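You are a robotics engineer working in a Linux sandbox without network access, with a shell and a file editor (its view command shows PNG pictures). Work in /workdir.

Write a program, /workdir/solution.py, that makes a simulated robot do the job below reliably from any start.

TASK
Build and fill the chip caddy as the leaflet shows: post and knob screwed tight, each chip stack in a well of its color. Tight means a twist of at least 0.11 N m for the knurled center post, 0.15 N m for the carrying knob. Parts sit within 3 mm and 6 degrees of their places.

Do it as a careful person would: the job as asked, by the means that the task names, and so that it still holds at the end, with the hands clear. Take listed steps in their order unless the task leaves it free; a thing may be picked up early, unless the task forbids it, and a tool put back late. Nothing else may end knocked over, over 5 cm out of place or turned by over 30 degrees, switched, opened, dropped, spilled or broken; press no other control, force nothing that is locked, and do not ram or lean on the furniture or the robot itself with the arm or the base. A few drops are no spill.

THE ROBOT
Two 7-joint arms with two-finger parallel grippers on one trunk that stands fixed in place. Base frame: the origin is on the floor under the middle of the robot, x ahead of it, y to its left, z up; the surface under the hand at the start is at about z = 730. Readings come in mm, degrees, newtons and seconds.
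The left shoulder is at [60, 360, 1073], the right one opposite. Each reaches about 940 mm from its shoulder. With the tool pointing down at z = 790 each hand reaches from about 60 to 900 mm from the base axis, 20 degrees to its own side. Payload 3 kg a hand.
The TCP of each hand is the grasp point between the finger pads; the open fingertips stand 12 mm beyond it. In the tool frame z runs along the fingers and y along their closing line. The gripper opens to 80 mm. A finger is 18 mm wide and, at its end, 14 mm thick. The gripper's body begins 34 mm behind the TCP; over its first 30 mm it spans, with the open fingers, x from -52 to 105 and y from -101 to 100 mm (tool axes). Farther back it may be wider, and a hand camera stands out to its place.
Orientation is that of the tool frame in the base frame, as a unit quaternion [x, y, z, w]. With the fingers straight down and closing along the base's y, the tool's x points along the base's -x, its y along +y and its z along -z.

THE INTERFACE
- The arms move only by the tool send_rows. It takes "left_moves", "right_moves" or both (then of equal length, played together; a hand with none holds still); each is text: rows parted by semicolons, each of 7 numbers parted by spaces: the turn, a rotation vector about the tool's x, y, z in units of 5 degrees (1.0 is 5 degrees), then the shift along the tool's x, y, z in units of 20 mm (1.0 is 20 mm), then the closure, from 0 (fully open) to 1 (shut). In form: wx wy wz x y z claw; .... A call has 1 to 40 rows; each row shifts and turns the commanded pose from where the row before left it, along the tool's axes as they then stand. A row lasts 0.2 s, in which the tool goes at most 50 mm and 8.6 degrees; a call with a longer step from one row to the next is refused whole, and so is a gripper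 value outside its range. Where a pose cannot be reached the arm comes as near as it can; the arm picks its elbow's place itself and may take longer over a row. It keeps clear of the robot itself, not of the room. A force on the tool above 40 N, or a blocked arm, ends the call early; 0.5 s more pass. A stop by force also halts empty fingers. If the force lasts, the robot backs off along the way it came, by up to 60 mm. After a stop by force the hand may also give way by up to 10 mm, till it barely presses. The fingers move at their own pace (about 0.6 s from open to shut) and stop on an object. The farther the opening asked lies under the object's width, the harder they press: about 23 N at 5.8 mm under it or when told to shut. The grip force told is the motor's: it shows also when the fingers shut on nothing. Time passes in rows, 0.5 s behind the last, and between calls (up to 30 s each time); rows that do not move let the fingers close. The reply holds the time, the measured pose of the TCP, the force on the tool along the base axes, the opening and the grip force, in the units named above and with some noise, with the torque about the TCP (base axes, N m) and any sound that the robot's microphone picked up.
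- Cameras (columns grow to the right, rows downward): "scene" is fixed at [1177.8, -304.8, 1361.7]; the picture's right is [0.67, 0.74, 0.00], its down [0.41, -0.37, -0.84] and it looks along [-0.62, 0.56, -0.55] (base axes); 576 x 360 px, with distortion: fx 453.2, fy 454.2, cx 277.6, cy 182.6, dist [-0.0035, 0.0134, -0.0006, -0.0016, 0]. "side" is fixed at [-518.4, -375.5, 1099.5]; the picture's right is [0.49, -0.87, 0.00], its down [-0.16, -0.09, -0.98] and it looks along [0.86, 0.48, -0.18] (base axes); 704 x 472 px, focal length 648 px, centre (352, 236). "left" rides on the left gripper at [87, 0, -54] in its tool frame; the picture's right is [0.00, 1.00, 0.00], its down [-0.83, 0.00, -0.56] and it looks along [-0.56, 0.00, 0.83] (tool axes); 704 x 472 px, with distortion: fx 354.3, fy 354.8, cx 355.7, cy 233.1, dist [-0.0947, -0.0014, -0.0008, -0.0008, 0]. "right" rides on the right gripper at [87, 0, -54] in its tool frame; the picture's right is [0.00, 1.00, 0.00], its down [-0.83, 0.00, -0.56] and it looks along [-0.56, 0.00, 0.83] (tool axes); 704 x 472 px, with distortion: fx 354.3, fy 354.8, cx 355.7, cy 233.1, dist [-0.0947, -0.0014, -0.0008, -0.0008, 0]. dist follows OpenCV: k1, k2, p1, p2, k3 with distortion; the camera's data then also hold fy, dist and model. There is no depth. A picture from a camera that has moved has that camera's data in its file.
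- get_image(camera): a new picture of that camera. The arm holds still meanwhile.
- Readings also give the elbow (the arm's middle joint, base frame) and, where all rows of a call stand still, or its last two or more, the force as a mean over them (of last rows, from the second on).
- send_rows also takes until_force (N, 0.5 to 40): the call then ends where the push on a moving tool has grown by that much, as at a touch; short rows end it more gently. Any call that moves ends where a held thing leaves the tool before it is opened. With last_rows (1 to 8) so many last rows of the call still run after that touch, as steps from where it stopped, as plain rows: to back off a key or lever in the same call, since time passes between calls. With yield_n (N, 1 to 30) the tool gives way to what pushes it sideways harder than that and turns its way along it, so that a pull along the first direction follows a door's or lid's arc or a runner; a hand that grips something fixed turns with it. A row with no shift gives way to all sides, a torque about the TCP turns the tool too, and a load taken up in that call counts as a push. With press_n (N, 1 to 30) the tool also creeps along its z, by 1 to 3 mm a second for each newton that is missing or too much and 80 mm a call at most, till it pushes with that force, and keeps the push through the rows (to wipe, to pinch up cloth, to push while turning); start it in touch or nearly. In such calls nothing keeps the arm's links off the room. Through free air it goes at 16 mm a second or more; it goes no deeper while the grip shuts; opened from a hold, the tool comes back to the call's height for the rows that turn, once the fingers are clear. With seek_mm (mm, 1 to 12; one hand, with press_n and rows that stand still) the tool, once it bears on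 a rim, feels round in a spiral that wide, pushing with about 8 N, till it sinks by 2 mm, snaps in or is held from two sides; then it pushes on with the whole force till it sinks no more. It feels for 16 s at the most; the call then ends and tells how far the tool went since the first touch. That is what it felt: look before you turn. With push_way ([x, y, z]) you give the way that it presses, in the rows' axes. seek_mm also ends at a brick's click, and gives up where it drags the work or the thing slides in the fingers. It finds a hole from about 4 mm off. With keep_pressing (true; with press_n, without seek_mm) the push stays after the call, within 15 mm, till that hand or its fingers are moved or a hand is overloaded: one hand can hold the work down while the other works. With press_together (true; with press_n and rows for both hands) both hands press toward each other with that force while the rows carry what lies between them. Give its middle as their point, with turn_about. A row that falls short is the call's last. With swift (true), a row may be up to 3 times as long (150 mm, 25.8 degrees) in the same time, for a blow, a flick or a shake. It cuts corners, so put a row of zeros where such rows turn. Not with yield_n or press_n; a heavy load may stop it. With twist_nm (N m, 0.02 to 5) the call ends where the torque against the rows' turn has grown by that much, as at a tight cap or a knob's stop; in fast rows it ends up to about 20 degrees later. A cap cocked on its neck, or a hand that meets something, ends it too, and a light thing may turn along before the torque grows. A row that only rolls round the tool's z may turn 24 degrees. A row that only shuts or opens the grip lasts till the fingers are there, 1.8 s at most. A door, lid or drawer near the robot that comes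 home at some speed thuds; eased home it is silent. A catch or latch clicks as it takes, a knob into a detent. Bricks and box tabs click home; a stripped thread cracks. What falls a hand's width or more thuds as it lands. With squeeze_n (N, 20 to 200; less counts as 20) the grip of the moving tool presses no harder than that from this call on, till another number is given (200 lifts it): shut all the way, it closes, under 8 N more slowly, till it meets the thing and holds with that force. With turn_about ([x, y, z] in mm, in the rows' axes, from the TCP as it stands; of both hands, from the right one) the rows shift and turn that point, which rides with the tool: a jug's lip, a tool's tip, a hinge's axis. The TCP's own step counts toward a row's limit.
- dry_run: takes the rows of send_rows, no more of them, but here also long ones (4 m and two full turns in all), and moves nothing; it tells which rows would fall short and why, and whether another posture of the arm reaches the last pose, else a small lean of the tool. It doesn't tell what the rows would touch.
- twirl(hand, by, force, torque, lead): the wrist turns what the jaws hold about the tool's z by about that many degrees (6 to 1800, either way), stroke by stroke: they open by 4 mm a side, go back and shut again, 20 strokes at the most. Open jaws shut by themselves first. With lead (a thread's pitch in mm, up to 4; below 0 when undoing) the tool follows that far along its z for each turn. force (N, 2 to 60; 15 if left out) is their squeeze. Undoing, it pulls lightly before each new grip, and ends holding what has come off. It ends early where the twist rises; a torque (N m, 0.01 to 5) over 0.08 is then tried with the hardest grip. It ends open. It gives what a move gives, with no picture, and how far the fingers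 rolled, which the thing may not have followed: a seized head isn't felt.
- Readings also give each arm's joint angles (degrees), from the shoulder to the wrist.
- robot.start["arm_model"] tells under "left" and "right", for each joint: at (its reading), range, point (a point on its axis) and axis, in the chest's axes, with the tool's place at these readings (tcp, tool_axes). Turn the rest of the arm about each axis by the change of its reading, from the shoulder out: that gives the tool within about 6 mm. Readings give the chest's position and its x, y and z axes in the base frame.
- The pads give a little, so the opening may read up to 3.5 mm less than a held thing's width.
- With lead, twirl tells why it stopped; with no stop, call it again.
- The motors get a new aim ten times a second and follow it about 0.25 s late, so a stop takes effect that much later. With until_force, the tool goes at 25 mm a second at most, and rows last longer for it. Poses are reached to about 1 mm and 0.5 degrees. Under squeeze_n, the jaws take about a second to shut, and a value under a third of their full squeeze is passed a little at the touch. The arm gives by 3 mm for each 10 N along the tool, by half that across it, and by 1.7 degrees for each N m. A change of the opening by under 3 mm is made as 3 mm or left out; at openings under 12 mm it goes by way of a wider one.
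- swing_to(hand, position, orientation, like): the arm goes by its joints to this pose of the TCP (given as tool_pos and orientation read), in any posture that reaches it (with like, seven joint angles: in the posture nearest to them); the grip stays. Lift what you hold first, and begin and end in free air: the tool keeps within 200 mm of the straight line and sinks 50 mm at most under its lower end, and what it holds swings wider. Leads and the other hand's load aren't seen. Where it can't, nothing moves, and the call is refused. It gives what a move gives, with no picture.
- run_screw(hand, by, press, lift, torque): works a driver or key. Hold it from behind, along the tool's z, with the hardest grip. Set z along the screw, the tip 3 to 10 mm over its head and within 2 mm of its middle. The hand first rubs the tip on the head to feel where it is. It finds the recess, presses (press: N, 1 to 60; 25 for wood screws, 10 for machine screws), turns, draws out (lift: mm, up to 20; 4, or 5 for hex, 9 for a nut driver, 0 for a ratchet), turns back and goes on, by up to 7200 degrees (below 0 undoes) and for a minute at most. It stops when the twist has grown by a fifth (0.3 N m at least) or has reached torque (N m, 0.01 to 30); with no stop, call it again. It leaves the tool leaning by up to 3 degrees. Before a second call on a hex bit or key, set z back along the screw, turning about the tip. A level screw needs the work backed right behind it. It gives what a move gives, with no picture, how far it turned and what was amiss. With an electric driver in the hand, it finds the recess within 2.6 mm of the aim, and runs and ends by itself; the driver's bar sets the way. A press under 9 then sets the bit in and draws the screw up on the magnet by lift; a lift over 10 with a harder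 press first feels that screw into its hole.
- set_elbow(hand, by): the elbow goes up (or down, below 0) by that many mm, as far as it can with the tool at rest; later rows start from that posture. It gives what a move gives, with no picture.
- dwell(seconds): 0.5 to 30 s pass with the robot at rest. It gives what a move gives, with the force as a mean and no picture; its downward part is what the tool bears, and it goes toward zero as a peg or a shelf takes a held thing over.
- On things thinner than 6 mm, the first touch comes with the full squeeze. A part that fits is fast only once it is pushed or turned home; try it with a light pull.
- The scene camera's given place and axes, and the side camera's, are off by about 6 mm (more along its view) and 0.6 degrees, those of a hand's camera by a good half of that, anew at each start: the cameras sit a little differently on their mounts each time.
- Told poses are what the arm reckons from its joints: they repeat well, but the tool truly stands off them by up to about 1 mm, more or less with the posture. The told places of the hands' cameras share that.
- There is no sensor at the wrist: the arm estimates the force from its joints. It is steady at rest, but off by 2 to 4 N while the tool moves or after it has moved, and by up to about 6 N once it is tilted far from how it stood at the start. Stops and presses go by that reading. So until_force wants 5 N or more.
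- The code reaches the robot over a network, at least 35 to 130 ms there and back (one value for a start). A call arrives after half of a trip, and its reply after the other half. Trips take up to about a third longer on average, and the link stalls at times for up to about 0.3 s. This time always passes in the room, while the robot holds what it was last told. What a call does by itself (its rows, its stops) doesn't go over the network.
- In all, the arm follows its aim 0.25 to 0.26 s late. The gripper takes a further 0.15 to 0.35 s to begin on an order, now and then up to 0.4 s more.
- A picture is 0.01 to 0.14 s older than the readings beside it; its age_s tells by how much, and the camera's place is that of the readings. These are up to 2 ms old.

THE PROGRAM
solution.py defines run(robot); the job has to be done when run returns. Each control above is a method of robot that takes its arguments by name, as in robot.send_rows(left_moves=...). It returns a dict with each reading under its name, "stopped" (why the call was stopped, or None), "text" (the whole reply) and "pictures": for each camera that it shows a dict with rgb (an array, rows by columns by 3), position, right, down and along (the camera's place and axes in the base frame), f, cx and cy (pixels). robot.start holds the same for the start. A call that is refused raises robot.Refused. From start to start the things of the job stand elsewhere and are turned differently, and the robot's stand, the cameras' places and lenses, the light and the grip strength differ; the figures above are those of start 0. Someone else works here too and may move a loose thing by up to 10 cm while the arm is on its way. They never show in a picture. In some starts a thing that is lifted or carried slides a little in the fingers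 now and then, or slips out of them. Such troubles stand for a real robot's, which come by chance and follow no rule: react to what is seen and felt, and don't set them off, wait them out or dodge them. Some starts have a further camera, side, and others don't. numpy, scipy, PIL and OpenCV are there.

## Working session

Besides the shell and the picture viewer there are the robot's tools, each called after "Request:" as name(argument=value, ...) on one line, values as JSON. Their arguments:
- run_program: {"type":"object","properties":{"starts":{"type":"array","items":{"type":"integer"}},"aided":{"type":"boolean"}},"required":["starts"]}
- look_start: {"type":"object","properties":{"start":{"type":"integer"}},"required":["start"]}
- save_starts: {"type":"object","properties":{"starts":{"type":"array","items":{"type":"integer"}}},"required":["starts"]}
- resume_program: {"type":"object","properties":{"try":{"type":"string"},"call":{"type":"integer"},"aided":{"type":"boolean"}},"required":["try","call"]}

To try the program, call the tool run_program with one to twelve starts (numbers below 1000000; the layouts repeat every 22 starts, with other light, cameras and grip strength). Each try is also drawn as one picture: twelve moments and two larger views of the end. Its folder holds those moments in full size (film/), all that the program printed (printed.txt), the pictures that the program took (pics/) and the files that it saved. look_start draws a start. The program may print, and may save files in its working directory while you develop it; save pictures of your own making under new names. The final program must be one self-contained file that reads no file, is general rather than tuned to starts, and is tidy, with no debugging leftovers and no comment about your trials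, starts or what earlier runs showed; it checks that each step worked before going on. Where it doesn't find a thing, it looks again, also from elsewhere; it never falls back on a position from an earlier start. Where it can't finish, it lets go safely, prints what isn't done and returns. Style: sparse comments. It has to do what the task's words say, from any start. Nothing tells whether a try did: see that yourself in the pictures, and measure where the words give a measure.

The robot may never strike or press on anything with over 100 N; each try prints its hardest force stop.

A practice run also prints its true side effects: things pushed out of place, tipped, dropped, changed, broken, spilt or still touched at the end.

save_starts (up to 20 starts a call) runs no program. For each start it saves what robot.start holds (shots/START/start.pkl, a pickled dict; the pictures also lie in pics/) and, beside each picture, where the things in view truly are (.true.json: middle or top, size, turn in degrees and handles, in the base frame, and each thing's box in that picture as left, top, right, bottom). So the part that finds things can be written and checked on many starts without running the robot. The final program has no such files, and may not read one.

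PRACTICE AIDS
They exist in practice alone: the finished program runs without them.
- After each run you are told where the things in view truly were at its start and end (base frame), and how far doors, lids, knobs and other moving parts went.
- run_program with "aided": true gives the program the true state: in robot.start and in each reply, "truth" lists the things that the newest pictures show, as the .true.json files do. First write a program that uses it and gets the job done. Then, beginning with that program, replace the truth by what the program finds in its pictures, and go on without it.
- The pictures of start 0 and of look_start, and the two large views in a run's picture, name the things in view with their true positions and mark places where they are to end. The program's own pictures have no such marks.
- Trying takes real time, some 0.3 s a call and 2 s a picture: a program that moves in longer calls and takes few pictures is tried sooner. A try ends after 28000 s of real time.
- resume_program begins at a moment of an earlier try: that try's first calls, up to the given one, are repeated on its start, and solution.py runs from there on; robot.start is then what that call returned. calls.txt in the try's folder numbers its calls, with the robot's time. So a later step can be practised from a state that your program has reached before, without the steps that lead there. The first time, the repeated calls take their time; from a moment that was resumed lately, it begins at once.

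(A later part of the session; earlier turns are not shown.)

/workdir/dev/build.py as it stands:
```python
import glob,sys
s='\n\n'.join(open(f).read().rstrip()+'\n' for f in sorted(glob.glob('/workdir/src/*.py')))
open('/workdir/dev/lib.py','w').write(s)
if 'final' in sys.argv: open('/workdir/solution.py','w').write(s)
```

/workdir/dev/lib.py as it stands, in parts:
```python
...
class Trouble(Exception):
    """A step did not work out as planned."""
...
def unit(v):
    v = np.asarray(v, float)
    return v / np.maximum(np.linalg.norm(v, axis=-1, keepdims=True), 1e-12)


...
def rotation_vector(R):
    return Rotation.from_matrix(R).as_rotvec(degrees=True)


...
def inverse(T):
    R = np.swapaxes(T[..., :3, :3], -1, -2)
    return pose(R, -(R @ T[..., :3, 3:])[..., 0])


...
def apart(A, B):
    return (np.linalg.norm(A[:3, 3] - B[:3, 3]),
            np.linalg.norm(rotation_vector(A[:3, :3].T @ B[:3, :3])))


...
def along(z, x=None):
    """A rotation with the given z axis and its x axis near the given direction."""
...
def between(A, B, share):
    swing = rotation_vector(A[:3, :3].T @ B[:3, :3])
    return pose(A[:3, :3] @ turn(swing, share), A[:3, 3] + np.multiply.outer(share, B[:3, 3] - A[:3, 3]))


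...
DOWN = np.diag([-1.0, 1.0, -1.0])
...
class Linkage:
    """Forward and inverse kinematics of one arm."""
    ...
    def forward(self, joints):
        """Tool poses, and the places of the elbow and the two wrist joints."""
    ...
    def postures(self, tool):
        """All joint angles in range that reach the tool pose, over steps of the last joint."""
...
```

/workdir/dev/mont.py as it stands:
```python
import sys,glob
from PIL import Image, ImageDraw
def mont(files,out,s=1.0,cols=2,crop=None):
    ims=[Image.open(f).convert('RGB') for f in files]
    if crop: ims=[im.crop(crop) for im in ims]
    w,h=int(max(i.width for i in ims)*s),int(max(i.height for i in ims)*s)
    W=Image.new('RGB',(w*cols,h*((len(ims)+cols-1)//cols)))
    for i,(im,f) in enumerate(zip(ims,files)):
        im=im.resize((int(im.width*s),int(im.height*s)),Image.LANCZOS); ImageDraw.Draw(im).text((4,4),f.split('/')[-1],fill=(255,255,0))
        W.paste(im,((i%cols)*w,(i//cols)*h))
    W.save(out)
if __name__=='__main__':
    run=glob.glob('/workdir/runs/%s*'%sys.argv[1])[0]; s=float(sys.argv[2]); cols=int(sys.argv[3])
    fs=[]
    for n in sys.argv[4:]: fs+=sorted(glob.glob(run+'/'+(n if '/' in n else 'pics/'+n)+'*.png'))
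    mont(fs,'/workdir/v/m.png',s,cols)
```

View /workdir/start0/pics/000_scene.png

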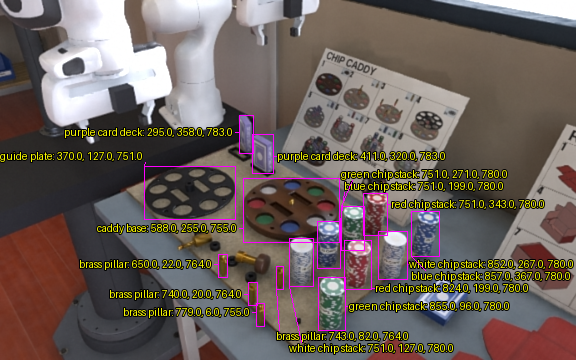

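View /workdir/start0/pics/000_left.png

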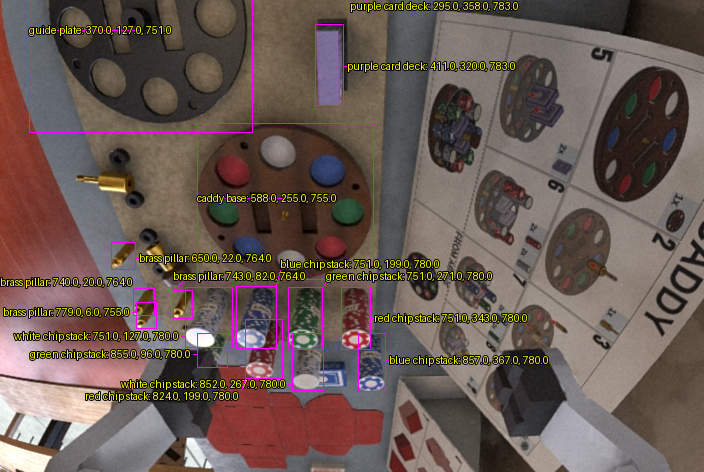

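```bash
cd /workdir; df -h . | tail -1; python3 - <<'E'
import pickle,json,glob,numpy as np
for s in range(22):
    st=pickle.load(open(f'shots/{s}/start.pkl','rb'))
    t=json.load(open(f'shots/{s}/pics/000_scene.true.json'))['things']
    b=[x for x in t if x['name']=='caddy base'][0]; p=[x for x in t if x['name']=='guide plate']
    print(s,b['centre'],b['yaw'],b['foot_top_z'],p and (p[0]['centre'],p[0]['yaw']),st['left_tool_pos'],st['right_tool_pos'],st['chest position'],list(st['pictures']))
print({k:(v if k!='rgb' else v.shape) for k,v in st['pictures']['left'].items()})
print(st['arm_model']['left'])
E
```

```text
/dev/vda        252G  1.6G   80G   2% /
0 [588.0, 255.0, 755.0] 0.0 [739.0, 772.0] ([370.0, 127.0, 751.0], 0.0) [448.0, 341.7, 1088.2] [482.3, -52.6, 1016.4] [0.2, 0.1, 1073.1] ['scene', 'right', 'left', 'side']
1 [588.0, 205.0, 755.0] 0.0 [739.0, 772.0] ([370.0, 77.0, 751.0], 0.0) [551.4, 275.0, 1011.9] [478.7, -78.3, 1010.4] [0.2, -0.2, 1073.0] ['scene', 'right', 'left', 'side']
2 [588.0, 155.0, 755.0] 0.0 [739.0, 772.0] ([370.0, 27.0, 751.0], 0.0) [541.8, 286.9, 986.9] [485.3, -200.9, 1026.0] [-0.1, -0.0, 1072.8] ['scene', 'right', 'left', 'side']
3 [591.0, 200.0, 755.0] -1.0 [739.0, 772.0] ([372.0, 75.0, 751.0], -1.0) [550.9, 413.3, 1061.9] [674.2, -142.0, 983.5] [-0.1, -0.1, 1072.9] ['scene', 'right', 'left', 'side']
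4 [583.0, 196.0, 755.0] 0.0 [739.0, 772.0] ([366.0, 66.0, 751.0], 0.0) [485.6, 262.9, 1001.1] [479.9, -70.2, 1009.9] [0.1, 0.1, 1072.9] ['scene', 'right', 'left', 'side']
5 [592.0, 302.0, 755.0] 0.0 [739.0, 772.0] ([375.0, 173.0, 751.0], 0.0) [452.0, 366.9, 1069.8] [480.9, -64.2, 1017.6] [0.0, -0.1, 1073.2] ['scene', 'right', 'left', 'side']
6 [588.0, 205.0, 755.0] 0.0 [739.0, 772.0] ([370.0, 77.0, 751.0], 0.0) [483.7, 286.7, 1074.3] [668.7, -204.1, 1032.1] [-0.1, 0.1, 1073.0] ['scene', 'right', 'left', 'side']
7 [588.0, 205.0, 755.0] 0.0 [739.0, 772.0] ([370.0, 77.0, 751.0], 0.0) [470.5, 266.1, 1030.0] [571.1, -124.3, 990.4] [0.1, 0.0, 1073.0] ['scene', 'right', 'left', 'side']
8 [594.0, 256.0, 755.0] 0.0 [739.0, 772.0] ([376.0, 129.0, 751.0], 0.0) [463.2, 399.3, 986.1] [675.6, -174.4, 1066.9] [0.0, 0.0, 1073.0] ['scene', 'right', 'left', 'side']
9 [588.0, 255.0, 755.0] 0.0 [739.0, 772.0] ([370.0, 127.0, 751.0], 0.0) [458.2, 385.2, 1078.0] [636.8, -139.7, 1069.0] [-0.1, 0.1, 1073.0] ['scene', 'right', 'left', 'side']
10 [588.0, 205.0, 755.0] 0.0 [739.0, 772.0] ([370.0, 77.0, 751.0], 0.0) [449.5, 311.8, 1042.0] [506.1, -97.9, 1066.2] [0.1, -0.0, 1073.1] ['scene', 'right', 'left', 'side']
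11 [588.0, 205.0, 755.0] 0.0 [739.0, 772.0] ([370.0, 77.0, 751.0], 0.0) [484.4, 315.3, 1061.7] [535.5, -133.9, 1015.6] [0.1, -0.1, 1073.1] ['scene', 'right', 'left', 'side']
12 [588.0, 205.0, 755.0] 0.0 [739.0, 772.0] ([370.0, 77.0, 751.0], 0.0) [511.1, 348.9, 1042.0] [512.5, -135.6, 1033.4] [-0.0, -0.1, 1073.0] ['scene', 'right', 'left', 'side']
13 [588.0, 205.0, 755.0] 0.0 [739.0, 772.0] ([370.0, 77.0, 751.0], 0.0) [512.7, 363.2, 1074.5] [633.4, -149.9, 1035.3] [-0.2, -0.1, 1073.0] ['scene', 'right', 'left', 'side']
14 [588.0, 205.0, 755.0] 0.0 [739.0, 772.0] ([370.0, 77.0, 751.0], 0.0) [429.5, 301.0, 1050.8] [521.2, -95.0, 1045.8] [0.0, -0.0, 1073.0] ['scene', 'right', 'left', 'side']
15 [590.0, 199.0, 755.0] -1.0 [739.0, 772.0] ([369.0, 76.0, 751.0], -1.0) [427.4, 293.3, 1024.7] [597.6, -211.5, 1044.3] [0.0, 0.1, 1073.1] ['scene', 'right', 'left', 'side']
16 [588.0, 305.0, 755.0] 0.0 [739.0, 772.0] ([370.0, 177.0, 751.0], 0.0) [487.2, 383.5, 1083.6] [478.4, -79.3, 1061.4] [-0.1, -0.1, 1073.2] ['scene', 'right', 'left', 'side']
17 [588.0, 255.0, 755.0] 0.0 [739.0, 772.0] ([370.0, 127.0, 751.0], 0.0) [498.2, 365.9, 1068.2] [479.4, -74.6, 1024.8] [0.0, -0.1, 1073.0] ['scene', 'right', 'left', 'side']
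18 [588.0, 155.0, 755.0] 0.0 [739.0, 772.0] ([370.0, 27.0, 751.0], 0.0) [566.9, 315.0, 1017.2] [524.7, -164.2, 1003.3] [-0.1, -0.1, 1072.9] ['scene', 'right', 'left', 'side']
19 [588.0, 205.0, 755.0] 0.0 [739.0, 772.0] ([370.0, 77.0, 751.0], 0.0) [563.9, 315.9, 1017.2] [537.0, -163.1, 1064.3] [-0.1, -0.0, 1073.1] ['scene', 'right', 'left', 'side']
20 [588.0, 305.0, 755.0] 0.0 [739.0, 772.0] ([370.0, 177.0, 751.0], 0.0) [386.7, 370.9, 991.2] [525.5, -19.7, 980.8] [0.1, -0.1, 1072.9] ['scene', 'right', 'left', 'side']
21 [588.0, 205.0, 755.0] 0.0 [739.0, 772.0] ([370.0, 77.0, 751.0], 0.0) [535.7, 407.7, 991.3] [623.5, -200.2, 1004.6] [-0.1, -0.1, 1073.1] ['scene', 'right', 'left', 'side']
{'position': array([ 449.5,  408.2, 1044.6]), 'right': array([6.2e-03, 1.0e+00, 3.0e-04]), 'down': array([ 0.8263, -0.0053,  0.5632]), 'along': array([ 0.5632, -0.0033, -0.8263]), 'f': 354.3, 'cx': 355.7, 'cy': 233.1, 'fy': 354.8, 'dist': array([-0.0947, -0.0014, -0.0008, -0.0008,  0.    ]), 'model': 'radial', 'age_s': 0.016, 'rgb': (472, 704, 3)}
{'at': [-5.64, -5.73, -0.1, 137.96, 0.0, 47.84, -6.01], 'range': [[-164.0, 164.0], [-99.0, 99.0], [-164.0, 164.0], [6.0, 174.0], [-164.0, 164.0], [-33.0, 179.0], [-209.0, 119.0]], 'point': [[60.0, 360.0, 0.0], [60.0, 360.0, 0.0], [28.6, 356.9, 314.4], [110.3, 365.1, 322.7], [448.3, 399.0, 125.7], [448.3, 399.0, 125.7], [535.8, 407.7, 18.5]], 'axis': [[0.0, 0.0, -1.0], [-0.0982, 0.9952, 0.0], [0.0994, 0.0098, -0.995], [-0.0999, 0.995, -0.0002], [-0.7368, -0.0738, 0.6721], [-0.0999, 0.995, -0.0002], [0.0012, 0.0003, 1.0]], 'slides': [False, False, False, False, False, False, False], 'tcp': [535.7, 407.7, -81.5], 'tool_axes': [[-1.0, 0.0049, 0.0012], [0.0049, 1.0, -0.0003], [-0.0012, -0.0003, -1.0]]}
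```

```bash
cd /workdir; cat > src/20_view.py <<'E'
# ---------------------------------------------------------------- pictures

def camera_pose(picture):
    axes = np.array([picture["right"], picture["down"], picture["along"]]).T
    return pose(Rotation.from_matrix(axes).as_matrix(), picture["position"])


class View:
    """One picture of a hand camera, with the place it was taken from."""

    def __init__(self, picture, arm):
        self.arm, self.opening = arm, arm.opening
        self.rgb = np.ascontiguousarray(picture["rgb"], np.uint8)
        self.told = camera_pose(picture)
        self.tool = self.told @ inverse(arm.camera)
        self.focal = np.array([picture["f"], picture.get("fy", picture["f"])])
        self.centre = np.array([picture["cx"], picture["cy"]])
        self.lens = np.array(picture.get("dist", np.zeros(5)), float)

    @property
    def place(self):
        return self.told @ self.arm.mount

    @property
    def eye(self):
        return self.place[:3, 3]

    def project(self, points):
        place = self.place
        q = (points - place[:3, 3]) @ place[:3, :3]
        depth = np.maximum(q[..., 2], 1e-3)
        x, y = np.clip(q[..., 0] / depth, -1.5, 1.5), np.clip(q[..., 1] / depth, -1.0, 1.0)
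        k1, k2, p1, p2, k3 = self.lens
        r = x * x + y * y
        bulge = 1 + r * (k1 + r * (k2 + r * k3)) + 2 * (p1 * y + p2 * x)
        return np.stack([x * bulge + p2 * r, y * bulge + p1 * r], -1) * self.focal + self.centre

    def rays(self, pixels):
        matrix = np.diag([*self.focal, 1.0])
        matrix[:2, 2] = self.centre
        flat = cv2.undistortPointsIter(np.reshape(pixels, (-1, 1, 2)).astype(float), matrix, self.lens, None, None,
                                       (cv2.TERM_CRITERIA_COUNT, 12, 0))[:, 0]
        return unit(np.c_[flat, np.ones(len(flat))] @ self.place[:3, :3].T).reshape(*np.shape(pixels)[:-1], 3)
E
cat > src/40_arm.py <<'E'
# ---------------------------------------------------------------- arm control

class Arm:
    """One arm with its gripper and camera; the readings are shared by both arms."""

    def __init__(self, robot, side, readings):
        self.robot, self.side, self.readings = robot, side, readings
        chest = pose(np.array(readings["chest axes"]).T, readings["chest position"])
        self.linkage = Linkage(readings["arm_model"][side], chest)
        self.camera = inverse(self.pose) @ camera_pose(readings["pictures"][side])
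        self.mount = np.eye(4)
        self.claw = 0.0

    def reading(self, name):
        return self.readings[f"{self.side}_{name}"]

    @property
    def pose(self):
        return pose(Rotation.from_quat(self.reading("orientation")).as_matrix(), self.reading("tool_pos"))

    @property
    def joints(self):
        return np.array(self.reading("joint angles"))

    @property
    def opening(self):
        return self.reading("grip_width")

    def call(self, control, **arguments):
        try:
            reply = getattr(self.robot, control)(**arguments)
        except self.robot.Refused as reason:
            raise Trouble(f"{control} was refused: {reason}")
        self.readings.update(reply)
        return reply.get("stopped")

    def send(self, rows, **options):
        """Plays the rows; tells why they were stopped, if they were."""
        for first in range(0, len(rows), 40):
            text = ";".join(" ".join(f"{v:.5f}" for v in (*row, self.claw)) for row in rows[first:first + 40])
            stopped = self.call("send_rows", **{f"{self.side}_moves": text}, **options)
            if stopped:
                return stopped
        return None

    def move(self, goal, step=45.0, **options):
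        start = self.pose
        distance, swing = apart(start, goal)
        count = int(max(distance / step, swing / 8)) + 1
        path = between(start, goal, np.arange(count + 1) / count)
        steps = inverse(path[:-1]) @ path[1:]
        return self.send(np.c_[rotation_vector(steps[:, :3, :3]) / 5, steps[:, :3, 3] / 20], **options)

    def hold(self, rows=1, **options):
        return self.send(np.zeros((rows, 6)), **options)

    def open_to(self, width, **options):
        self.claw = float(np.clip(1 - width / 80, 0, 1))
        return self.hold(**options)

    def swing(self, goal, joints):
        return self.call("swing_to", hand=self.side, position=goal[:3, 3].tolist(),
                         orientation=Rotation.from_matrix(goal[:3, :3]).as_quat().tolist(), like=joints.tolist())

    def picture(self):
        self.call("get_image", camera=self.side)
        return View(self.readings["pictures"][self.side], self)

    def aimed(self, eye, target, heading):
        """The tool pose that puts the camera at the eye, with the fingers toward the heading."""
        R = along(np.subtract(target, eye), np.cross(heading, np.subtract(target, eye)))
        return pose(R, eye) @ inverse(self.camera)
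E
cat > dev/devtools.py <<'E'
import numpy as np, json, time, os
import lib
np.set_printoptions(suppress=True,precision=2,linewidth=170)
def instrument(m=lib):
    """log every call into log.txt, and the views' openings"""
    orig=m.Arm.call
    def call(s,control,**a):
        t=time.time(); st=orig(s,control,**a); r=s.readings
        instrument.n+=1
        with open('log.txt','a') as f:
            o={k:v for k,v in a.items() if not k.endswith('_moves') and k not in('like','orientation','hand')}
            n=sum(v.count(';')+1 for k,v in a.items() if k.endswith('_moves'))
            extra=[x for x in r['text'].split('\n') if x and not x.startswith(('left_','right_','chest','time','left joints','right joints','stopped'))] if control!='get_image' else ''
            f.write(f"{instrument.n} {s.side[0]} {control} n{n} {o} t={r['time']:.1f} p={np.array(s.reading('tool_pos'))} F={s.reading('ft_force')} w={s.opening}/{s.reading('grip_force')} {st or ''} {extra} ({time.time()-t:.1f}s)\n")
        if control=='get_image':
            with open('views.jsonl','a') as f: f.write(json.dumps(dict(n=instrument.n,side=s.side,opening=s.opening,camera=s.camera.tolist(),mount=s.mount.tolist(),joints=s.joints.tolist()))+'\n')
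        return st
    instrument.n=0
    m.Arm.call=call
def best(arm,T):
    L=arm.linkage; Q=L.postures(T)
    if not len(Q): return None
    m=np.minimum(Q-L.low,L.high-Q); el=L.forward(Q)[1][:,0]
    c=(np.maximum(0,30-m)**2).sum(1)/100+(1400-el[:,2])/50+np.abs(Q-arm.joints).max(1)/60+np.maximum(0,np.abs(el[:,1])-400)/20
    return Q[np.argmin(c)]
E
python3 dev/build.py
cat > solution.py <<'E'
import sys; sys.path.insert(0,'/workdir/dev')
from lib import *
import devtools as D
def run(robot):
    D.instrument()
    rd=dict(robot.start); L=Arm(robot,'left',rd); R=Arm(robot,'right',rd)
    b=np.array([t for t in robot.start['truth'] if t['name']=='caddy base'][0]['centre'],float)
    def go(a,T):
        d,s=apart(a.pose,T)
        if s<10: a.move(T)
        else:
            q=D.best(a,T)
            if q is None: print('no ik',T[:3,3]); return False
            a.swing(T,q)
        return True
    go(R,pose(DOWN,(380,-450,1080)))
    def shot(a,eye,tgt,head=X):
        if go(a,a.aimed(np.array(eye,float),np.array(tgt,float),np.array(head,float))): a.picture()
    for x,ys in ((330,(330,220,110,0)),(500,(0,110,220,330)),(660,(330,220,110,0))):
        for y in ys: shot(L,(x,y,1140),(x+140,y,740))
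    for e,h in (((0,0,280),X),((-150,0,230),X),((-40,-150,230),Y+X*.3),((0,20,280),-Y)):
        shot(L,b+e,b,h)
    go(L,pose(DOWN,(330,400,1150)))
    for e,h in (((-40,-80,280),X),((-150,-60,230),X),((-40,-170,230),Y+X*.3)):
        shot(R,b+e,b,h)
    for x,y in ((500,-100),(650,-100),(650,-190)): shot(R,(x,y,1080),(x+140,y+100,740))
    print('t',rd['time'])
E
```

```text
(no output)
```

Request:
run_program(starts=[14,19], aided=true)

```text
start 14: the program ran to its end; ended at 49 s after 46 calls; force stops 0; side effects: none; picture: runs/011_start14/film.png
truly, at the start (base frame, mm): caddy base middle [588.0, 205.0, 755.0], turned 0.0 degrees; brass pillar middle [353.0, 219.0, 764.0], turned -125.0 degrees; brass pillar middle [406.0, 206.0, 764.0], turned -121.0 degrees; brass pillar middle [583.0, -44.0, 755.0], turned -149.0 degrees; brass pillar middle [843.0, -20.0, 764.0], turned 40.0 degrees; guide plate middle [370.0, 77.0, 751.0], turned 0.0 degrees; white chip stack middle [915.0, 224.0, 761.0], turned 72.0 degrees; red chip stack middle [811.0, 88.0, 780.0], turned 88.0 degrees; green chip stack middle [745.0, 8.0, 780.0], turned -11.0 degrees; blue chip stack middle [751.0, 149.0, 780.0], turned 141.0 degrees; white chip stack middle [751.0, 77.0, 780.0], turned -172.0 degrees; red chip stack middle [824.0, 149.0, 780.0], turned -125.0 degrees; green chip stack middle [776.0, 219.0, 780.0], turned 17.0 degrees; blue chip stack middle [808.0, 363.0, 773.0], turned -68.0 degrees; purple card deck middle [313.0, 270.0, 783.0], turned 0.0 degrees; purple card deck middle [305.0, 323.0, 783.0], turned 75.0 degrees
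truly, at the end (base frame, mm): caddy base middle [588.0, 205.0, 755.0], turned 0.0 degrees; brass pillar middle [353.0, 219.0, 764.0], turned -125.0 degrees; brass pillar middle [406.0, 206.0, 764.0], turned -121.0 degrees; brass pillar middle [583.0, -44.0, 755.0], turned -149.0 degrees; brass pillar middle [843.0, -20.0, 764.0], turned 40.0 degrees; guide plate middle [370.0, 77.0, 751.0], turned 0.0 degrees; white chip stack middle [915.0, 224.0, 761.0], turned 72.0 degrees; red chip stack middle [811.0, 88.0, 780.0], turned 88.0 degrees; green chip stack middle [745.0, 8.0, 780.0], turned -11.0 degrees; blue chip stack middle [751.0, 149.0, 780.0], turned 141.0 degrees; white chip stack middle [751.0, 77.0, 780.0], turned -172.0 degrees; red chip stack middle [824.0, 149.0, 780.0], turned -125.0 degrees; green chip stack middle [776.0, 219.0, 780.0], turned 17.0 degrees; blue chip stack middle [808.0, 363.0, 773.0], turned -68.0 degrees; purple card deck middle [313.0, 270.0, 783.0], turned 0.0 degrees; purple card deck middle [305.0, 323.0, 783.0], turned 75.0 degrees
t 49.3

start 19: the program ran to its end; ended at 45 s after 46 calls; force stops 0; side effects: none; picture: runs/011_start19/film.png
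truly, at the start (base frame, mm): caddy base middle [588.0, 205.0, 755.0], turned 0.0 degrees; brass pillar middle [553.0, -21.0, 764.0], turned -104.0 degrees; brass pillar middle [606.0, 37.0, 764.0], turned 24.0 degrees; brass pillar middle [835.0, 196.0, 764.0], turned -92.0 degrees; brass pillar middle [699.0, -67.0, 737.0], turned -13.0 degrees; guide plate middle [370.0, 77.0, 751.0], turned 0.0 degrees; white chip stack middle [842.0, 251.0, 780.0], turned 124.0 degrees; red chip stack middle [767.0, 309.0, 780.0], turned 6.0 degrees; green chip stack middle [839.0, 87.0, 780.0], turned -174.0 degrees; blue chip stack middle [635.0, -102.0, 749.0], turned 8.0 degrees; white chip stack middle [751.0, 77.0, 780.0], turned -172.0 degrees; red chip stack middle [824.0, 149.0, 780.0], turned -125.0 degrees; green chip stack middle [751.0, 221.0, 780.0], turned -78.0 degrees; blue chip stack middle [836.0, 321.0, 780.0], turned -100.0 degrees; purple card deck middle [319.0, 348.0, 745.0], turned -66.0 degrees; purple card deck middle [288.0, 221.0, 783.0], turned 152.0 degrees
truly, at the end (base frame, mm): caddy base middle [588.0, 205.0, 755.0], turned 0.0 degrees; brass pillar middle [553.0, -21.0, 764.0], turned -104.0 degrees; brass pillar middle [606.0, 37.0, 764.0], turned 24.0 degrees; brass pillar middle [835.0, 196.0, 764.0], turned -92.0 degrees; brass pillar middle [699.0, -67.0, 737.0], turned -13.0 degrees; guide plate middle [370.0, 77.0, 751.0], turned 0.0 degrees; white chip stack middle [842.0, 251.0, 780.0], turned 124.0 degrees; red chip stack middle [767.0, 309.0, 780.0], turned 6.0 degrees; green chip stack middle [839.0, 87.0, 780.0], turned -174.0 degrees; blue chip stack middle [635.0, -102.0, 749.0], turned 8.0 degrees; white chip stack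 middle [751.0, 77.0, 780.0], turned -172.0 degrees; red chip stack middle [824.0, 149.0, 780.0], turned -125.0 degrees; green chip stack middle [751.0, 221.0, 780.0], turned -78.0 degrees; blue chip stack middle [836.0, 321.0, 780.0], turned -100.0 degrees; purple card deck middle [319.0, 348.0, 745.0], turned -66.0 degrees; purple card deck middle [288.0, 221.0, 783.0], turned 152.0 degrees
t 44.5
```

```bash
cd /workdir; ls -la --time-style=full-iso runs/011*/ runs/012*/ | head -30; cut -c1-200 runs/011*/log.txt | head -60
```

```text
runs/011_start14/:
total 1660
drwxr-xr-x  4 agent agent    4096 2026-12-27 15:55:36.460084731 +0000 .
drwxr-xr-x 12 agent agent    4096 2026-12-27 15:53:54.932081021 +0000 ..
-rw-r--r--  1 agent agent     892 1970-01-01 00:00:00.000000000 +0000 calls.txt
drwxr-xr-x  2 agent agent    4096 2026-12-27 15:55:36.440084731 +0000 film
-rw-r--r--  1 agent agent 1647869 1970-01-01 00:00:00.000000000 +0000 film.png
-rw-r--r--  1 agent agent    5363 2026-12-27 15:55:27.312084397 +0000 log.txt
drwxr-xr-x  2 agent agent    4096 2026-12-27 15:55:27.304785126 +0000 pics
-rw-r--r--  1 agent agent       7 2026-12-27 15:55:27.316084397 +0000 printed.txt
-rw-r--r--  1 agent agent    1184 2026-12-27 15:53:54.818978538 +0000 solution.py
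-rw-r--r--  1 agent agent   10858 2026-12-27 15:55:27.312084397 +0000 views.jsonl

runs/011_start19/:
total 1528
drwxr-xr-x  4 agent agent    4096 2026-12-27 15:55:33.824084635 +0000 .
drwxr-xr-x 12 agent agent    4096 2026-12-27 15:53:54.932081021 +0000 ..
-rw-r--r--  1 agent agent     890 1970-01-01 00:00:00.000000000 +0000 calls.txt
drwxr-xr-x  2 agent agent    4096 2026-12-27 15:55:33.804084634 +0000 film
-rw-r--r--  1 agent agent 1513988 1970-01-01 00:00:00.000000000 +0000 film.png
-rw-r--r--  1 agent agent    5361 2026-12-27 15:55:23.908084273 +0000 log.txt
drwxr-xr-x  2 agent agent    4096 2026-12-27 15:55:23.900919749 +0000 pics
-rw-r--r--  1 agent agent       7 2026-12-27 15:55:23.912084273 +0000 printed.txt
-rw-r--r--  1 agent agent    1184 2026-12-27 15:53:54.940341481 +0000 solution.py
-rw-r--r--  1 agent agent   10790 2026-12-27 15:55:23.908084273 +0000 views.jsonl
1 r send_rows n9 {} t=3.2 p=[ 380.1 -449.6 1079.7] F=[-1.0, 1.1, 1.0] w=80.0/0.1  [] (2.8s)
2 l swing_to n0 {'position': [400.432980655061, 329.5669636027476, 1066.0644353810533]} t=4.4 p=[ 400.8  330.  1066.3] F=[0.1, -1.2, 0.7] w=80.0/0.1  [] (1.2s)
3 l get_image n0 {'camera': 'left'} t=4.4 p=[ 400.8  330.  1066.3] F=[0.1, -1.2, 0.7] w=80.0/0.1   (2.2s)
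4 l send_rows n3 {} t=5.6 p=[ 399.5  218.3 1066.4] F=[0.0, 0.4, 2.0] w=80.0/0.1  [] (1.1s)
5 l get_image n0 {'camera': 'left'} t=5.6 p=[ 399.5  218.3 1066.4] F=[0.0, 0.4, 2.0] w=80.0/0.1   (2.2s)
6 l send_rows n3 {} t=6.9 p=[ 401.7  110.3 1065.9] F=[-0.3, 0.4, 1.7] w=80.0/0.1  [] (1.4s)
7 l get_image n0 {'camera': 'left'} t=6.9 p=[ 401.7  110.3 1065.9] F=[-0.3, 0.4, 1.7] w=80.0/0.1   (2.1s)
8 l send_rows n3 {} t=8.3 p=[ 400.1   -1.  1066.6] F=[-1.0, -0.6, 1.7] w=80.0/0.1  [] (1.2s)
9 l get_image n0 {'camera': 'left'} t=8.3 p=[ 400.1   -1.  1066.6] F=[-1.0, -0.6, 1.7] w=80.0/0.1   (2.4s)
10 l send_rows n4 {} t=10.0 p=[ 571.4    1.6 1066. ] F=[-1.1, -1.1, 1.5] w=80.0/0.0  [] (1.7s)
11 l get_image n0 {'camera': 'left'} t=10.0 p=[ 571.4    1.6 1066. ] F=[-1.1, -1.1, 1.5] w=80.0/0.0   (1.8s)
12 l send_rows n3 {} t=11.3 p=[ 569.3  109.8 1065.8] F=[-0.4, -1.7, 1.0] w=80.0/0.2  [] (1.2s)
13 l get_image n0 {'camera': 'left'} t=11.3 p=[ 569.3  109.8 1065.8] F=[-0.4, -1.7, 1.0] w=80.0/0.2   (2.4s)
14 l send_rows n3 {} t=13.3 p=[ 570.6  218.3 1066.5] F=[-0.6, -1.8, 1.7] w=80.0/0.0  [] (2.1s)
15 l get_image n0 {'camera': 'left'} t=13.3 p=[ 570.6  218.3 1066.5] F=[-0.6, -1.8, 1.7] w=80.0/0.0   (1.7s)
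16 l send_rows n3 {} t=14.5 p=[ 569.8  329.8 1066.7] F=[0.5, -1.6, 1.3] w=80.0/0.1  [] (1.5s)
17 l get_image n0 {'camera': 'left'} t=14.5 p=[ 569.8  329.8 1066.7] F=[0.5, -1.6, 1.3] w=80.0/0.1   (1.7s)
18 l send_rows n4 {} t=16.7 p=[ 730.5  330.7 1066.4] F=[-1.1, 0.6, 2.8] w=80.0/0.1  [] (2.4s)
19 l get_image n0 {'camera': 'left'} t=16.7 p=[ 730.5  330.7 1066.4] F=[-1.1, 0.6, 2.8] w=80.0/0.1   (1.9s)
20 l send_rows n3 {} t=18.1 p=[ 730.2  220.3 1065.4] F=[-0.5, 1.8, 2.1] w=80.0/0.2  [] (1.4s)
21 l get_image n0 {'camera': 'left'} t=18.1 p=[ 730.2  220.3 1065.4] F=[-0.5, 1.8, 2.1] w=80.0/0.2   (1.4s)
22 l send_rows n3 {} t=19.6 p=[ 730.4  108.2 1066.3] F=[0.4, -0.8, 3.7] w=80.0/0.1  [] (1.5s)
23 l get_image n0 {'camera': 'left'} t=19.6 p=[ 730.4  108.2 1066.3] F=[0.4, -0.8, 3.7] w=80.0/0.1   (1.8s)
24 l send_rows n3 {} t=20.6 p=[ 729.3   85.  1066.1] F=[0.8, 0.5, 1.4] w=80.0/0.1  ['left hand out of reach, approached as far as the arm can: row 1 (row 1: the arm is stretched; short by 13.0 mm and 
25 l get_image n0 {'camera': 'left'} t=20.6 p=[ 729.3   85.  1066.1] F=[0.8, 0.5, 1.4] w=80.0/0.1   (1.9s)
26 l swing_to n0 {'position': [630.054112180664, 204.5669636027476, 941.9477344275015]} t=23.3 p=[629.7 205.1 942.8] F=[1.3, -2.8, 2.3] w=80.0/0.1  [] (2.6s)
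27 l get_image n0 {'camera': 'left'} t=23.3 p=[629.7 205.1 942.8] F=[1.3, -2.8, 2.3] w=80.0/0.1   (1.7s)
28 l swing_to n0 {'position': [524.0564245923156, 204.5669636027476, 930.0312428204369]} t=25.9 p=[523.6 205.  930.2] F=[1.0, 1.0, 3.3] w=80.0/0.1  [] (2.3s)
29 l get_image n0 {'camera': 'left'} t=25.9 p=[523.6 205.  930.2] F=[1.0, 1.0, 3.3] w=80.0/0.1   (1.3s)
30 l swing_to n0 {'position': [572.3153518882433, 138.42974586497377, 931.3744355045395]} t=28.4 p=[572.1 138.9 931.5] F=[0.0, 0.4, 0.9] w=80.0/0.1  [] (2.5s)
31 l get_image n0 {'camera': 'left'} t=28.4 p=[572.1 138.9 931.5] F=[0.0, 0.4, 0.9] w=80.0/0.1   (2.1s)
32 l swing_to n0 {'position': [587.5669636027476, 176.42306052500697, 945.1804395984843]} t=32.3 p=[587.2 177.1 946.1] F=[-1.3, -0.8, 0.9] w=80.0/0.0  [] (3.7s)
33 l get_image n0 {'camera': 'left'} t=32.3 p=[587.2 177.1 946.1] F=[-1.3, -0.8, 0.9] w=80.0/0.0   (1.3s)
34 l swing_to n0 {'position': [330.0, 400.0, 1150.0]} t=36.0 p=[ 330.4  399.6 1149.8] F=[1.4, -0.5, 1.6] w=80.0/0.0  [] (3.4s)
35 r swing_to n0 {'position': [601.6954196655402, 148.87168488132644, 951.6479480284487]} t=40.4 p=[601.9 148.  952. ] F=[-0.1, -0.1, 3.0] w=80.0/0.0  [] (5.7s)
36 r get_image n0 {'camera': 'right'} t=40.4 p=[601.9 148.  952. ] F=[-0.1, -0.1, 3.0] w=80.0/0.0   (1.7s)
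37 r swing_to n0 {'position': [522.7495768066473, 159.37238144045992, 930.1222824561358]} t=42.6 p=[523.2 159.1 930.6] F=[0.7, 1.7, 1.8] w=80.0/0.0  [] (2.4s)
38 r get_image n0 {'camera': 'right'} t=42.6 p=[523.2 159.1 930.6] F=[0.7, 1.7, 1.8] w=80.0/0.0   (2.3s)
39 r swing_to n0 {'position': [571.4362236467512, 121.16480986810112, 935.7355202851642]} t=44.9 p=[571.6 120.7 935.9] F=[-0.1, 0.8, 3.3] w=80.0/0.1  [] (2.3s)
40 r get_image n0 {'camera': 'right'} t=44.9 p=[571.6 120.7 935.9] F=[-0.1, 0.8, 3.3] w=80.0/0.1   (1.4s)
41 r swing_to n0 {'position': [572.745269767824, -79.77962229667534, 1011.4443142260145]} t=46.6 p=[ 572.7  -79.9 1011.5] F=[-0.2, 2.8, -0.7] w=80.0/0.1  [] (1.5s)
42 r get_image n0 {'camera': 'right'} t=46.6 p=[ 572.7  -79.9 1011.5] F=[-0.2, 2.8, -0.7] w=80.0/0.1   (1.7s)
43 r send_rows n4 {} t=48.0 p=[ 722.4  -79.4 1012.1] F=[-1.1, -0.3, 0.7] w=80.0/0.1  [] (1.2s)
44 r get_image n0 {'camera': 'right'} t=48.0 p=[ 722.4  -79.4 1012.1] F=[-1.1, -0.3, 0.7] w=80.0/0.1   (1.9s)
45 r send_rows n3 {} t=49.3 p=[ 723.3 -169.2 1010.8] F=[-1.1, 2.7, 2.6] w=80.0/0.1  [] (1.8s)
46 r get_image n0 {'camera': 'right'} t=49.3 p=[ 723.3 -169.2 1010.8] F=[-1.1, 2.7, 2.6] w=80.0/0.1   (1.6s)
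1 r send_rows n8 {} t=2.2 p=[ 380.2 -449.5 1080.1] F=[0.7, 3.4, 2.1] w=79.9/0.2  [] (2.4s)
2 l swing_to n0 {'position': [400.09846391537246, 330.15676579384825, 1066.1711385622727]} t=3.6 p=[ 400.4  330.1 1066.4] F=[-0.1, 1.3, 0.8] w=79.9/0.0  [] (1.5s)
3 l get_image n0 {'camera': 'left'} t=3.6 p=[ 400.4  330.1 1066.4] F=[-0.1, 1.3, 0.8] w=79.9/0.0   (2.3s)
4 l send_rows n3 {} t=4.8 p=[ 399.1  220.3 1066.3] F=[-0.4, 0.7, -0.1] w=79.9/0.0  [] (1.2s)
5 l get_image n0 {'camera': 'left'} t=4.8 p=[ 399.1  220.3 1066.3] F=[-0.4, 0.7, -0.1] w=79.9/0.0   (1.8s)
6 l send_rows n3 {} t=6.1 p=[ 400.6  109.7 1066.8] F=[0.7, 0.4, 0.5] w=79.9/0.1  [] (1.2s)
7 l get_image n0 {'camera': 'left'} t=6.1 p=[ 400.6  109.7 1066.8] F=[0.7, 0.4, 0.5] w=79.9/0.1   (2.7s)
8 l send_rows n3 {} t=7.3 p=[ 400.2    0.1 1066.8] F=[-1.0, -0.5, 0.6] w=79.9/0.1  [] (1.2s)
9 l get_image n0 {'camera': 'left'} t=7.3 p=[ 400.2    0.1 1066.8] F=[-1.0, -0.5, 0.6] w=79.9/0.1   (2.3s)
10 l send_rows n4 {} t=8.7 p=[ 570.7    0.6 1066.3] F=[-1.6, -0.4, 0.3] w=79.9/0.1  [] (1.5s)
11 l get_image n0 {'camera': 'left'} t=8.7 p=[ 570.7    0.6 1066.3] F=[-1.6, -0.4, 0.3] w=79.9/0.1   (2.1s)
12 l send_rows n3 {} t=10.0 p=[ 569.8  110.  1066.5] F=[0.1, -0.6, 1.8] w=79.9/0.0  [] (1.1s)
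13 l get_image n0 {'camera': 'left'} t=10.0 p=[ 569.8  110.  1066.5] F=[0.1, -0.6, 1.8] w=79.9/0.0   (1.8s)
14 l send_rows n3 {} t=11.2 p=[ 570.4  221.  1066. ] F=[1.1, 0.4, 0.9] w=79.9/0.0  [] (1.2s)ls: cannot access 'runs/012*/': No such file or directory
```

```bash
cd /workdir; python3 dev/mont.py 011_start14 0.62 4 003 005 007 009 017 015 013 011 019 021 023 025; cp v/m.png v/a.png;  python3 dev/mont.py 011_start19 0.62 4 005 015 021 013 027 029 031 033 036 042 044 046
```

```text
(no output)
```

View /workdir/v/a.png

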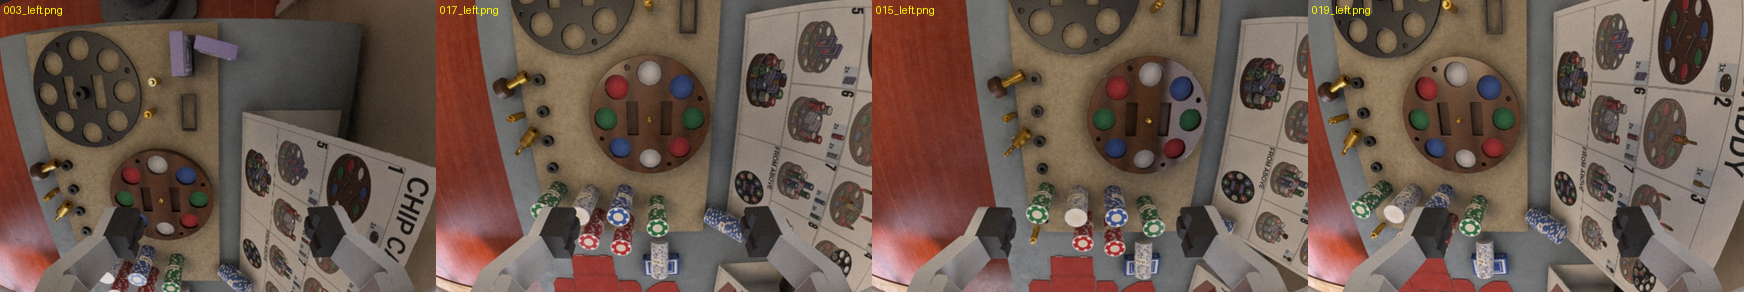

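View /workdir/v/m.png

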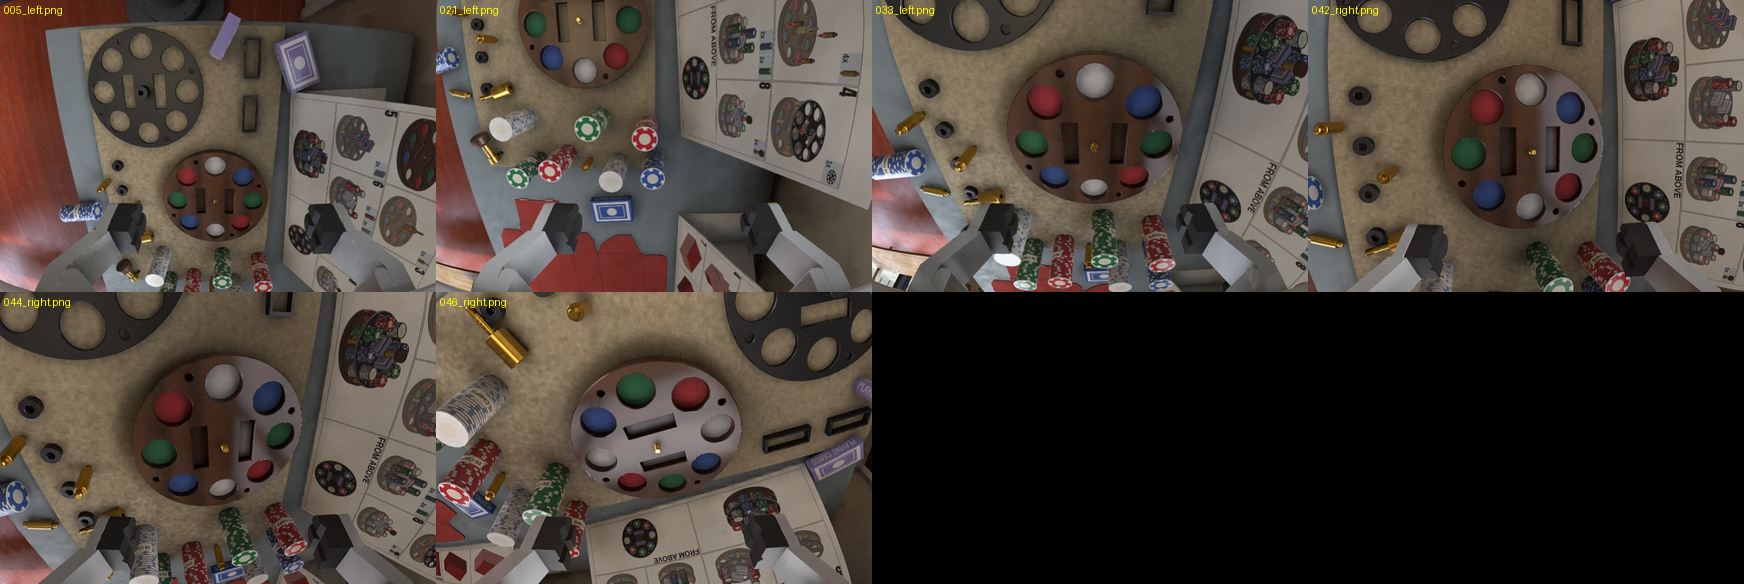

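```bash
cd /workdir; ls runs/011_start14/pics | grep png | tr '\n' ' '; echo; head -20 runs/011_start14/calls.txt; cat runs/011_start14/pics/003_left.json; ls runs/011_start19/pics | grep png | tr '\n' ' '
```

```text
000_left.png 000_right.png 000_scene.png 000_side.png 003_left.png 006_left.png 008_left.png 010_left.png 012_left.png 015_left.png 017_left.png 019_left.png 022_left.png 024_left.png 026_left.png 028_left.png 031_left.png 033_left.png 036_left.png 038_left.png 042_right.png 045_right.png 047_right.png 049_right.png 052_right.png 054_right.png 
1 3.2 s send_rows
2 4.4 s swing_to
3 4.5 s get_image
4 5.6 s send_rows
5 5.7 s get_image
6 6.9 s send_rows
7 7.0 s get_image
8 8.3 s send_rows
9 8.4 s get_image
10 10.0 s send_rows
11 10.1 s get_image
12 11.3 s send_rows
13 11.3 s get_image
14 13.3 s send_rows
15 13.3 s get_image
16 14.5 s send_rows
17 14.6 s get_image
18 16.7 s send_rows
19 16.9 s get_image
20 18.1 s send_rows
{"position": [330.4, 330.3, 1139.8], "right": [0.0009, 1.0, 0.0022], "down": [0.9426, -0.0016, 0.3339], "along": [0.3339, 0.0017, -0.9426], "f": 354.3, "cx": 355.7, "cy": 233.1, "fy": 354.8, "dist": [-0.0947, -0.0014, -0.0008, -0.0008, 0], "model": "radial", "age_s": 0.053}000_left.png 000_right.png 000_scene.png 000_side.png 003_left.png 005_left.png 008_left.png 010_left.png 012_left.png 014_left.png 017_left.png 019_left.png 021_left.png 023_left.png 026_left.png 028_left.png 030_left.png 033_left.png 035_left.png 038_left.png 042_right.png 044_right.png 046_right.png 049_right.png 051_right.png 053_right.png 
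```

```bash
cd /workdir; cat > dev/load.py <<'E'
import sys,glob,json,re,os
sys.path.insert(0,'/workdir/dev')
import numpy as np, cv2, lib
np.set_printoptions(suppress=True,precision=2,linewidth=170)
class FakeArm:
    def __init__(s,side): s.side=side; s.mount=np.eye(4)
def rundir(run):
    g=glob.glob('/workdir/runs/%s'%run) or glob.glob('/workdir/runs/%s*'%run); return g[0]
def load(run,mounts=False,only=None):
    d=rundir(run); fs=[f for f in sorted(glob.glob(d+'/pics/*.png'),key=lambda f:int(os.path.basename(f).split('_')[0])) if '/000_' not in f]
    meta=[json.loads(l) for l in open(d+'/views.jsonl')]
    fs=fs[len(fs)-len(meta):]
    arms={s:FakeArm(s) for s in('left','right')}; vs=[]
    for f,m in zip(fs,meta):
        a=arms[m['side']]; a.opening=m['opening']; a.camera=np.array(m['camera'])
        if mounts: a.mount=np.array(m['mount'])
        if only is not None and m['n'] not in only: continue
        j=json.load(open(f[:-4]+'.json')); j['rgb']=cv2.imread(f)[:,:,::-1]
        v=lib.View(j,a); v.file=f; v.n=m['n']; vs.append(v)
    return vs,arms
def save(im,n='m'): cv2.imwrite('/workdir/v/%s.png'%n,np.ascontiguousarray(np.clip(im,0,255).astype(np.uint8)[:,:,::-1] if im.ndim==3 else np.clip(im,0,255).astype(np.uint8)))
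def tile(ims,cols):
    h=max(i.shape[0] for i in ims); w=max(i.shape[1] for i in ims)
    out=np.zeros((h*((len(ims)+cols-1)//cols),w*cols,3),np.uint8)
    for k,i in enumerate(ims): out[k//cols*h:k//cols*h+i.shape[0],k%cols*w:k%cols*w+i.shape[1]]=i if i.ndim==3 else i[...,None]
    return out
def truth(start):
    seen=[]
    for f in glob.glob('/workdir/shots/%d/pics/*.true.json'%(start%22)):
        for t in json.load(open(f))['things']:
            if not any(s['name']==t['name'] and s['centre']==t['centre'] for s in seen): seen.append(t)
    return seen
def heat(h,lo,hi): return cv2.applyColorMap(np.clip((np.nan_to_num(h,nan=lo)-lo)/(hi-lo)*255,0,255).astype(np.uint8),cv2.COLORMAP_TURBO)[:,:,::-1]*np.isfinite(h)[...,None].astype(np.uint8)
E
cat > dev/t_sweep.py <<'E'
from load import *
import time
vs,arms=load(sys.argv[1]); vs=vs[:11]
def prep(v):
    g=cv2.GaussianBlur(np.log(v.rgb.astype(np.float32).mean(2)+8),(0,0),0.8)
    g=g-cv2.GaussianBlur(g,(0,0),4)
    return g
for v in vs: v.g=prep(v)
def sweep(ref,others,step=2):
    u=np.stack(np.meshgrid(np.arange(0,704,step),np.arange(0,472,step)),-1).astype(float); rays=ref.rays(u).astype(np.float32)
    a=ref.g[::step,::step]; box=lambda x:cv2.blur(x,(7,7)); aa=box(a*a)
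    e=ref.eye; zs=e[2]-1/np.linspace(1/(e[2]-715),1/(e[2]-1010),260)
    zs=[715]
    while zs[-1]<1000: zs.append(zs[-1]+(e[2]-zs[-1])**2/(354*110)*0.8)
    zs=np.array(zs); S=[]
    for z in zs:
        P=e+rays*((z-e[2])/np.minimum(rays[...,2:],-1e-3)); sc=[]
        for o in others:
            uv=o.project(P).astype(np.float32); b=cv2.remap(o.g,uv,None,cv2.INTER_LINEAR)
            sc.append(box(a*b)/np.sqrt(aa*box(b*b)+1e-9))
        sc=np.sort(sc,0); S.append(sc[-2:].mean(0))
    S=np.array(S); k=S.argmax(0); return zs[k],S.max(0),len(zs)
ims=[]
for i in (5,9):
    ref=vs[i]; o=sorted([v for v in vs if v is not ref],key=lambda v:np.linalg.norm(v.eye-ref.eye))[:4]
    t=time.time(); z,s,n=sweep(ref,o); print(time.time()-t,n)
    ims+=[ref.rgb,cv2.resize(heat(np.where(s>0.6,z,np.nan),715,900),None,fx=2,fy=2,interpolation=0)]
save(tile(ims,2))
E
python3 dev/t_sweep.py 011_start14
```

```text
4.586796998977661 233
4.3026111125946045 235
```

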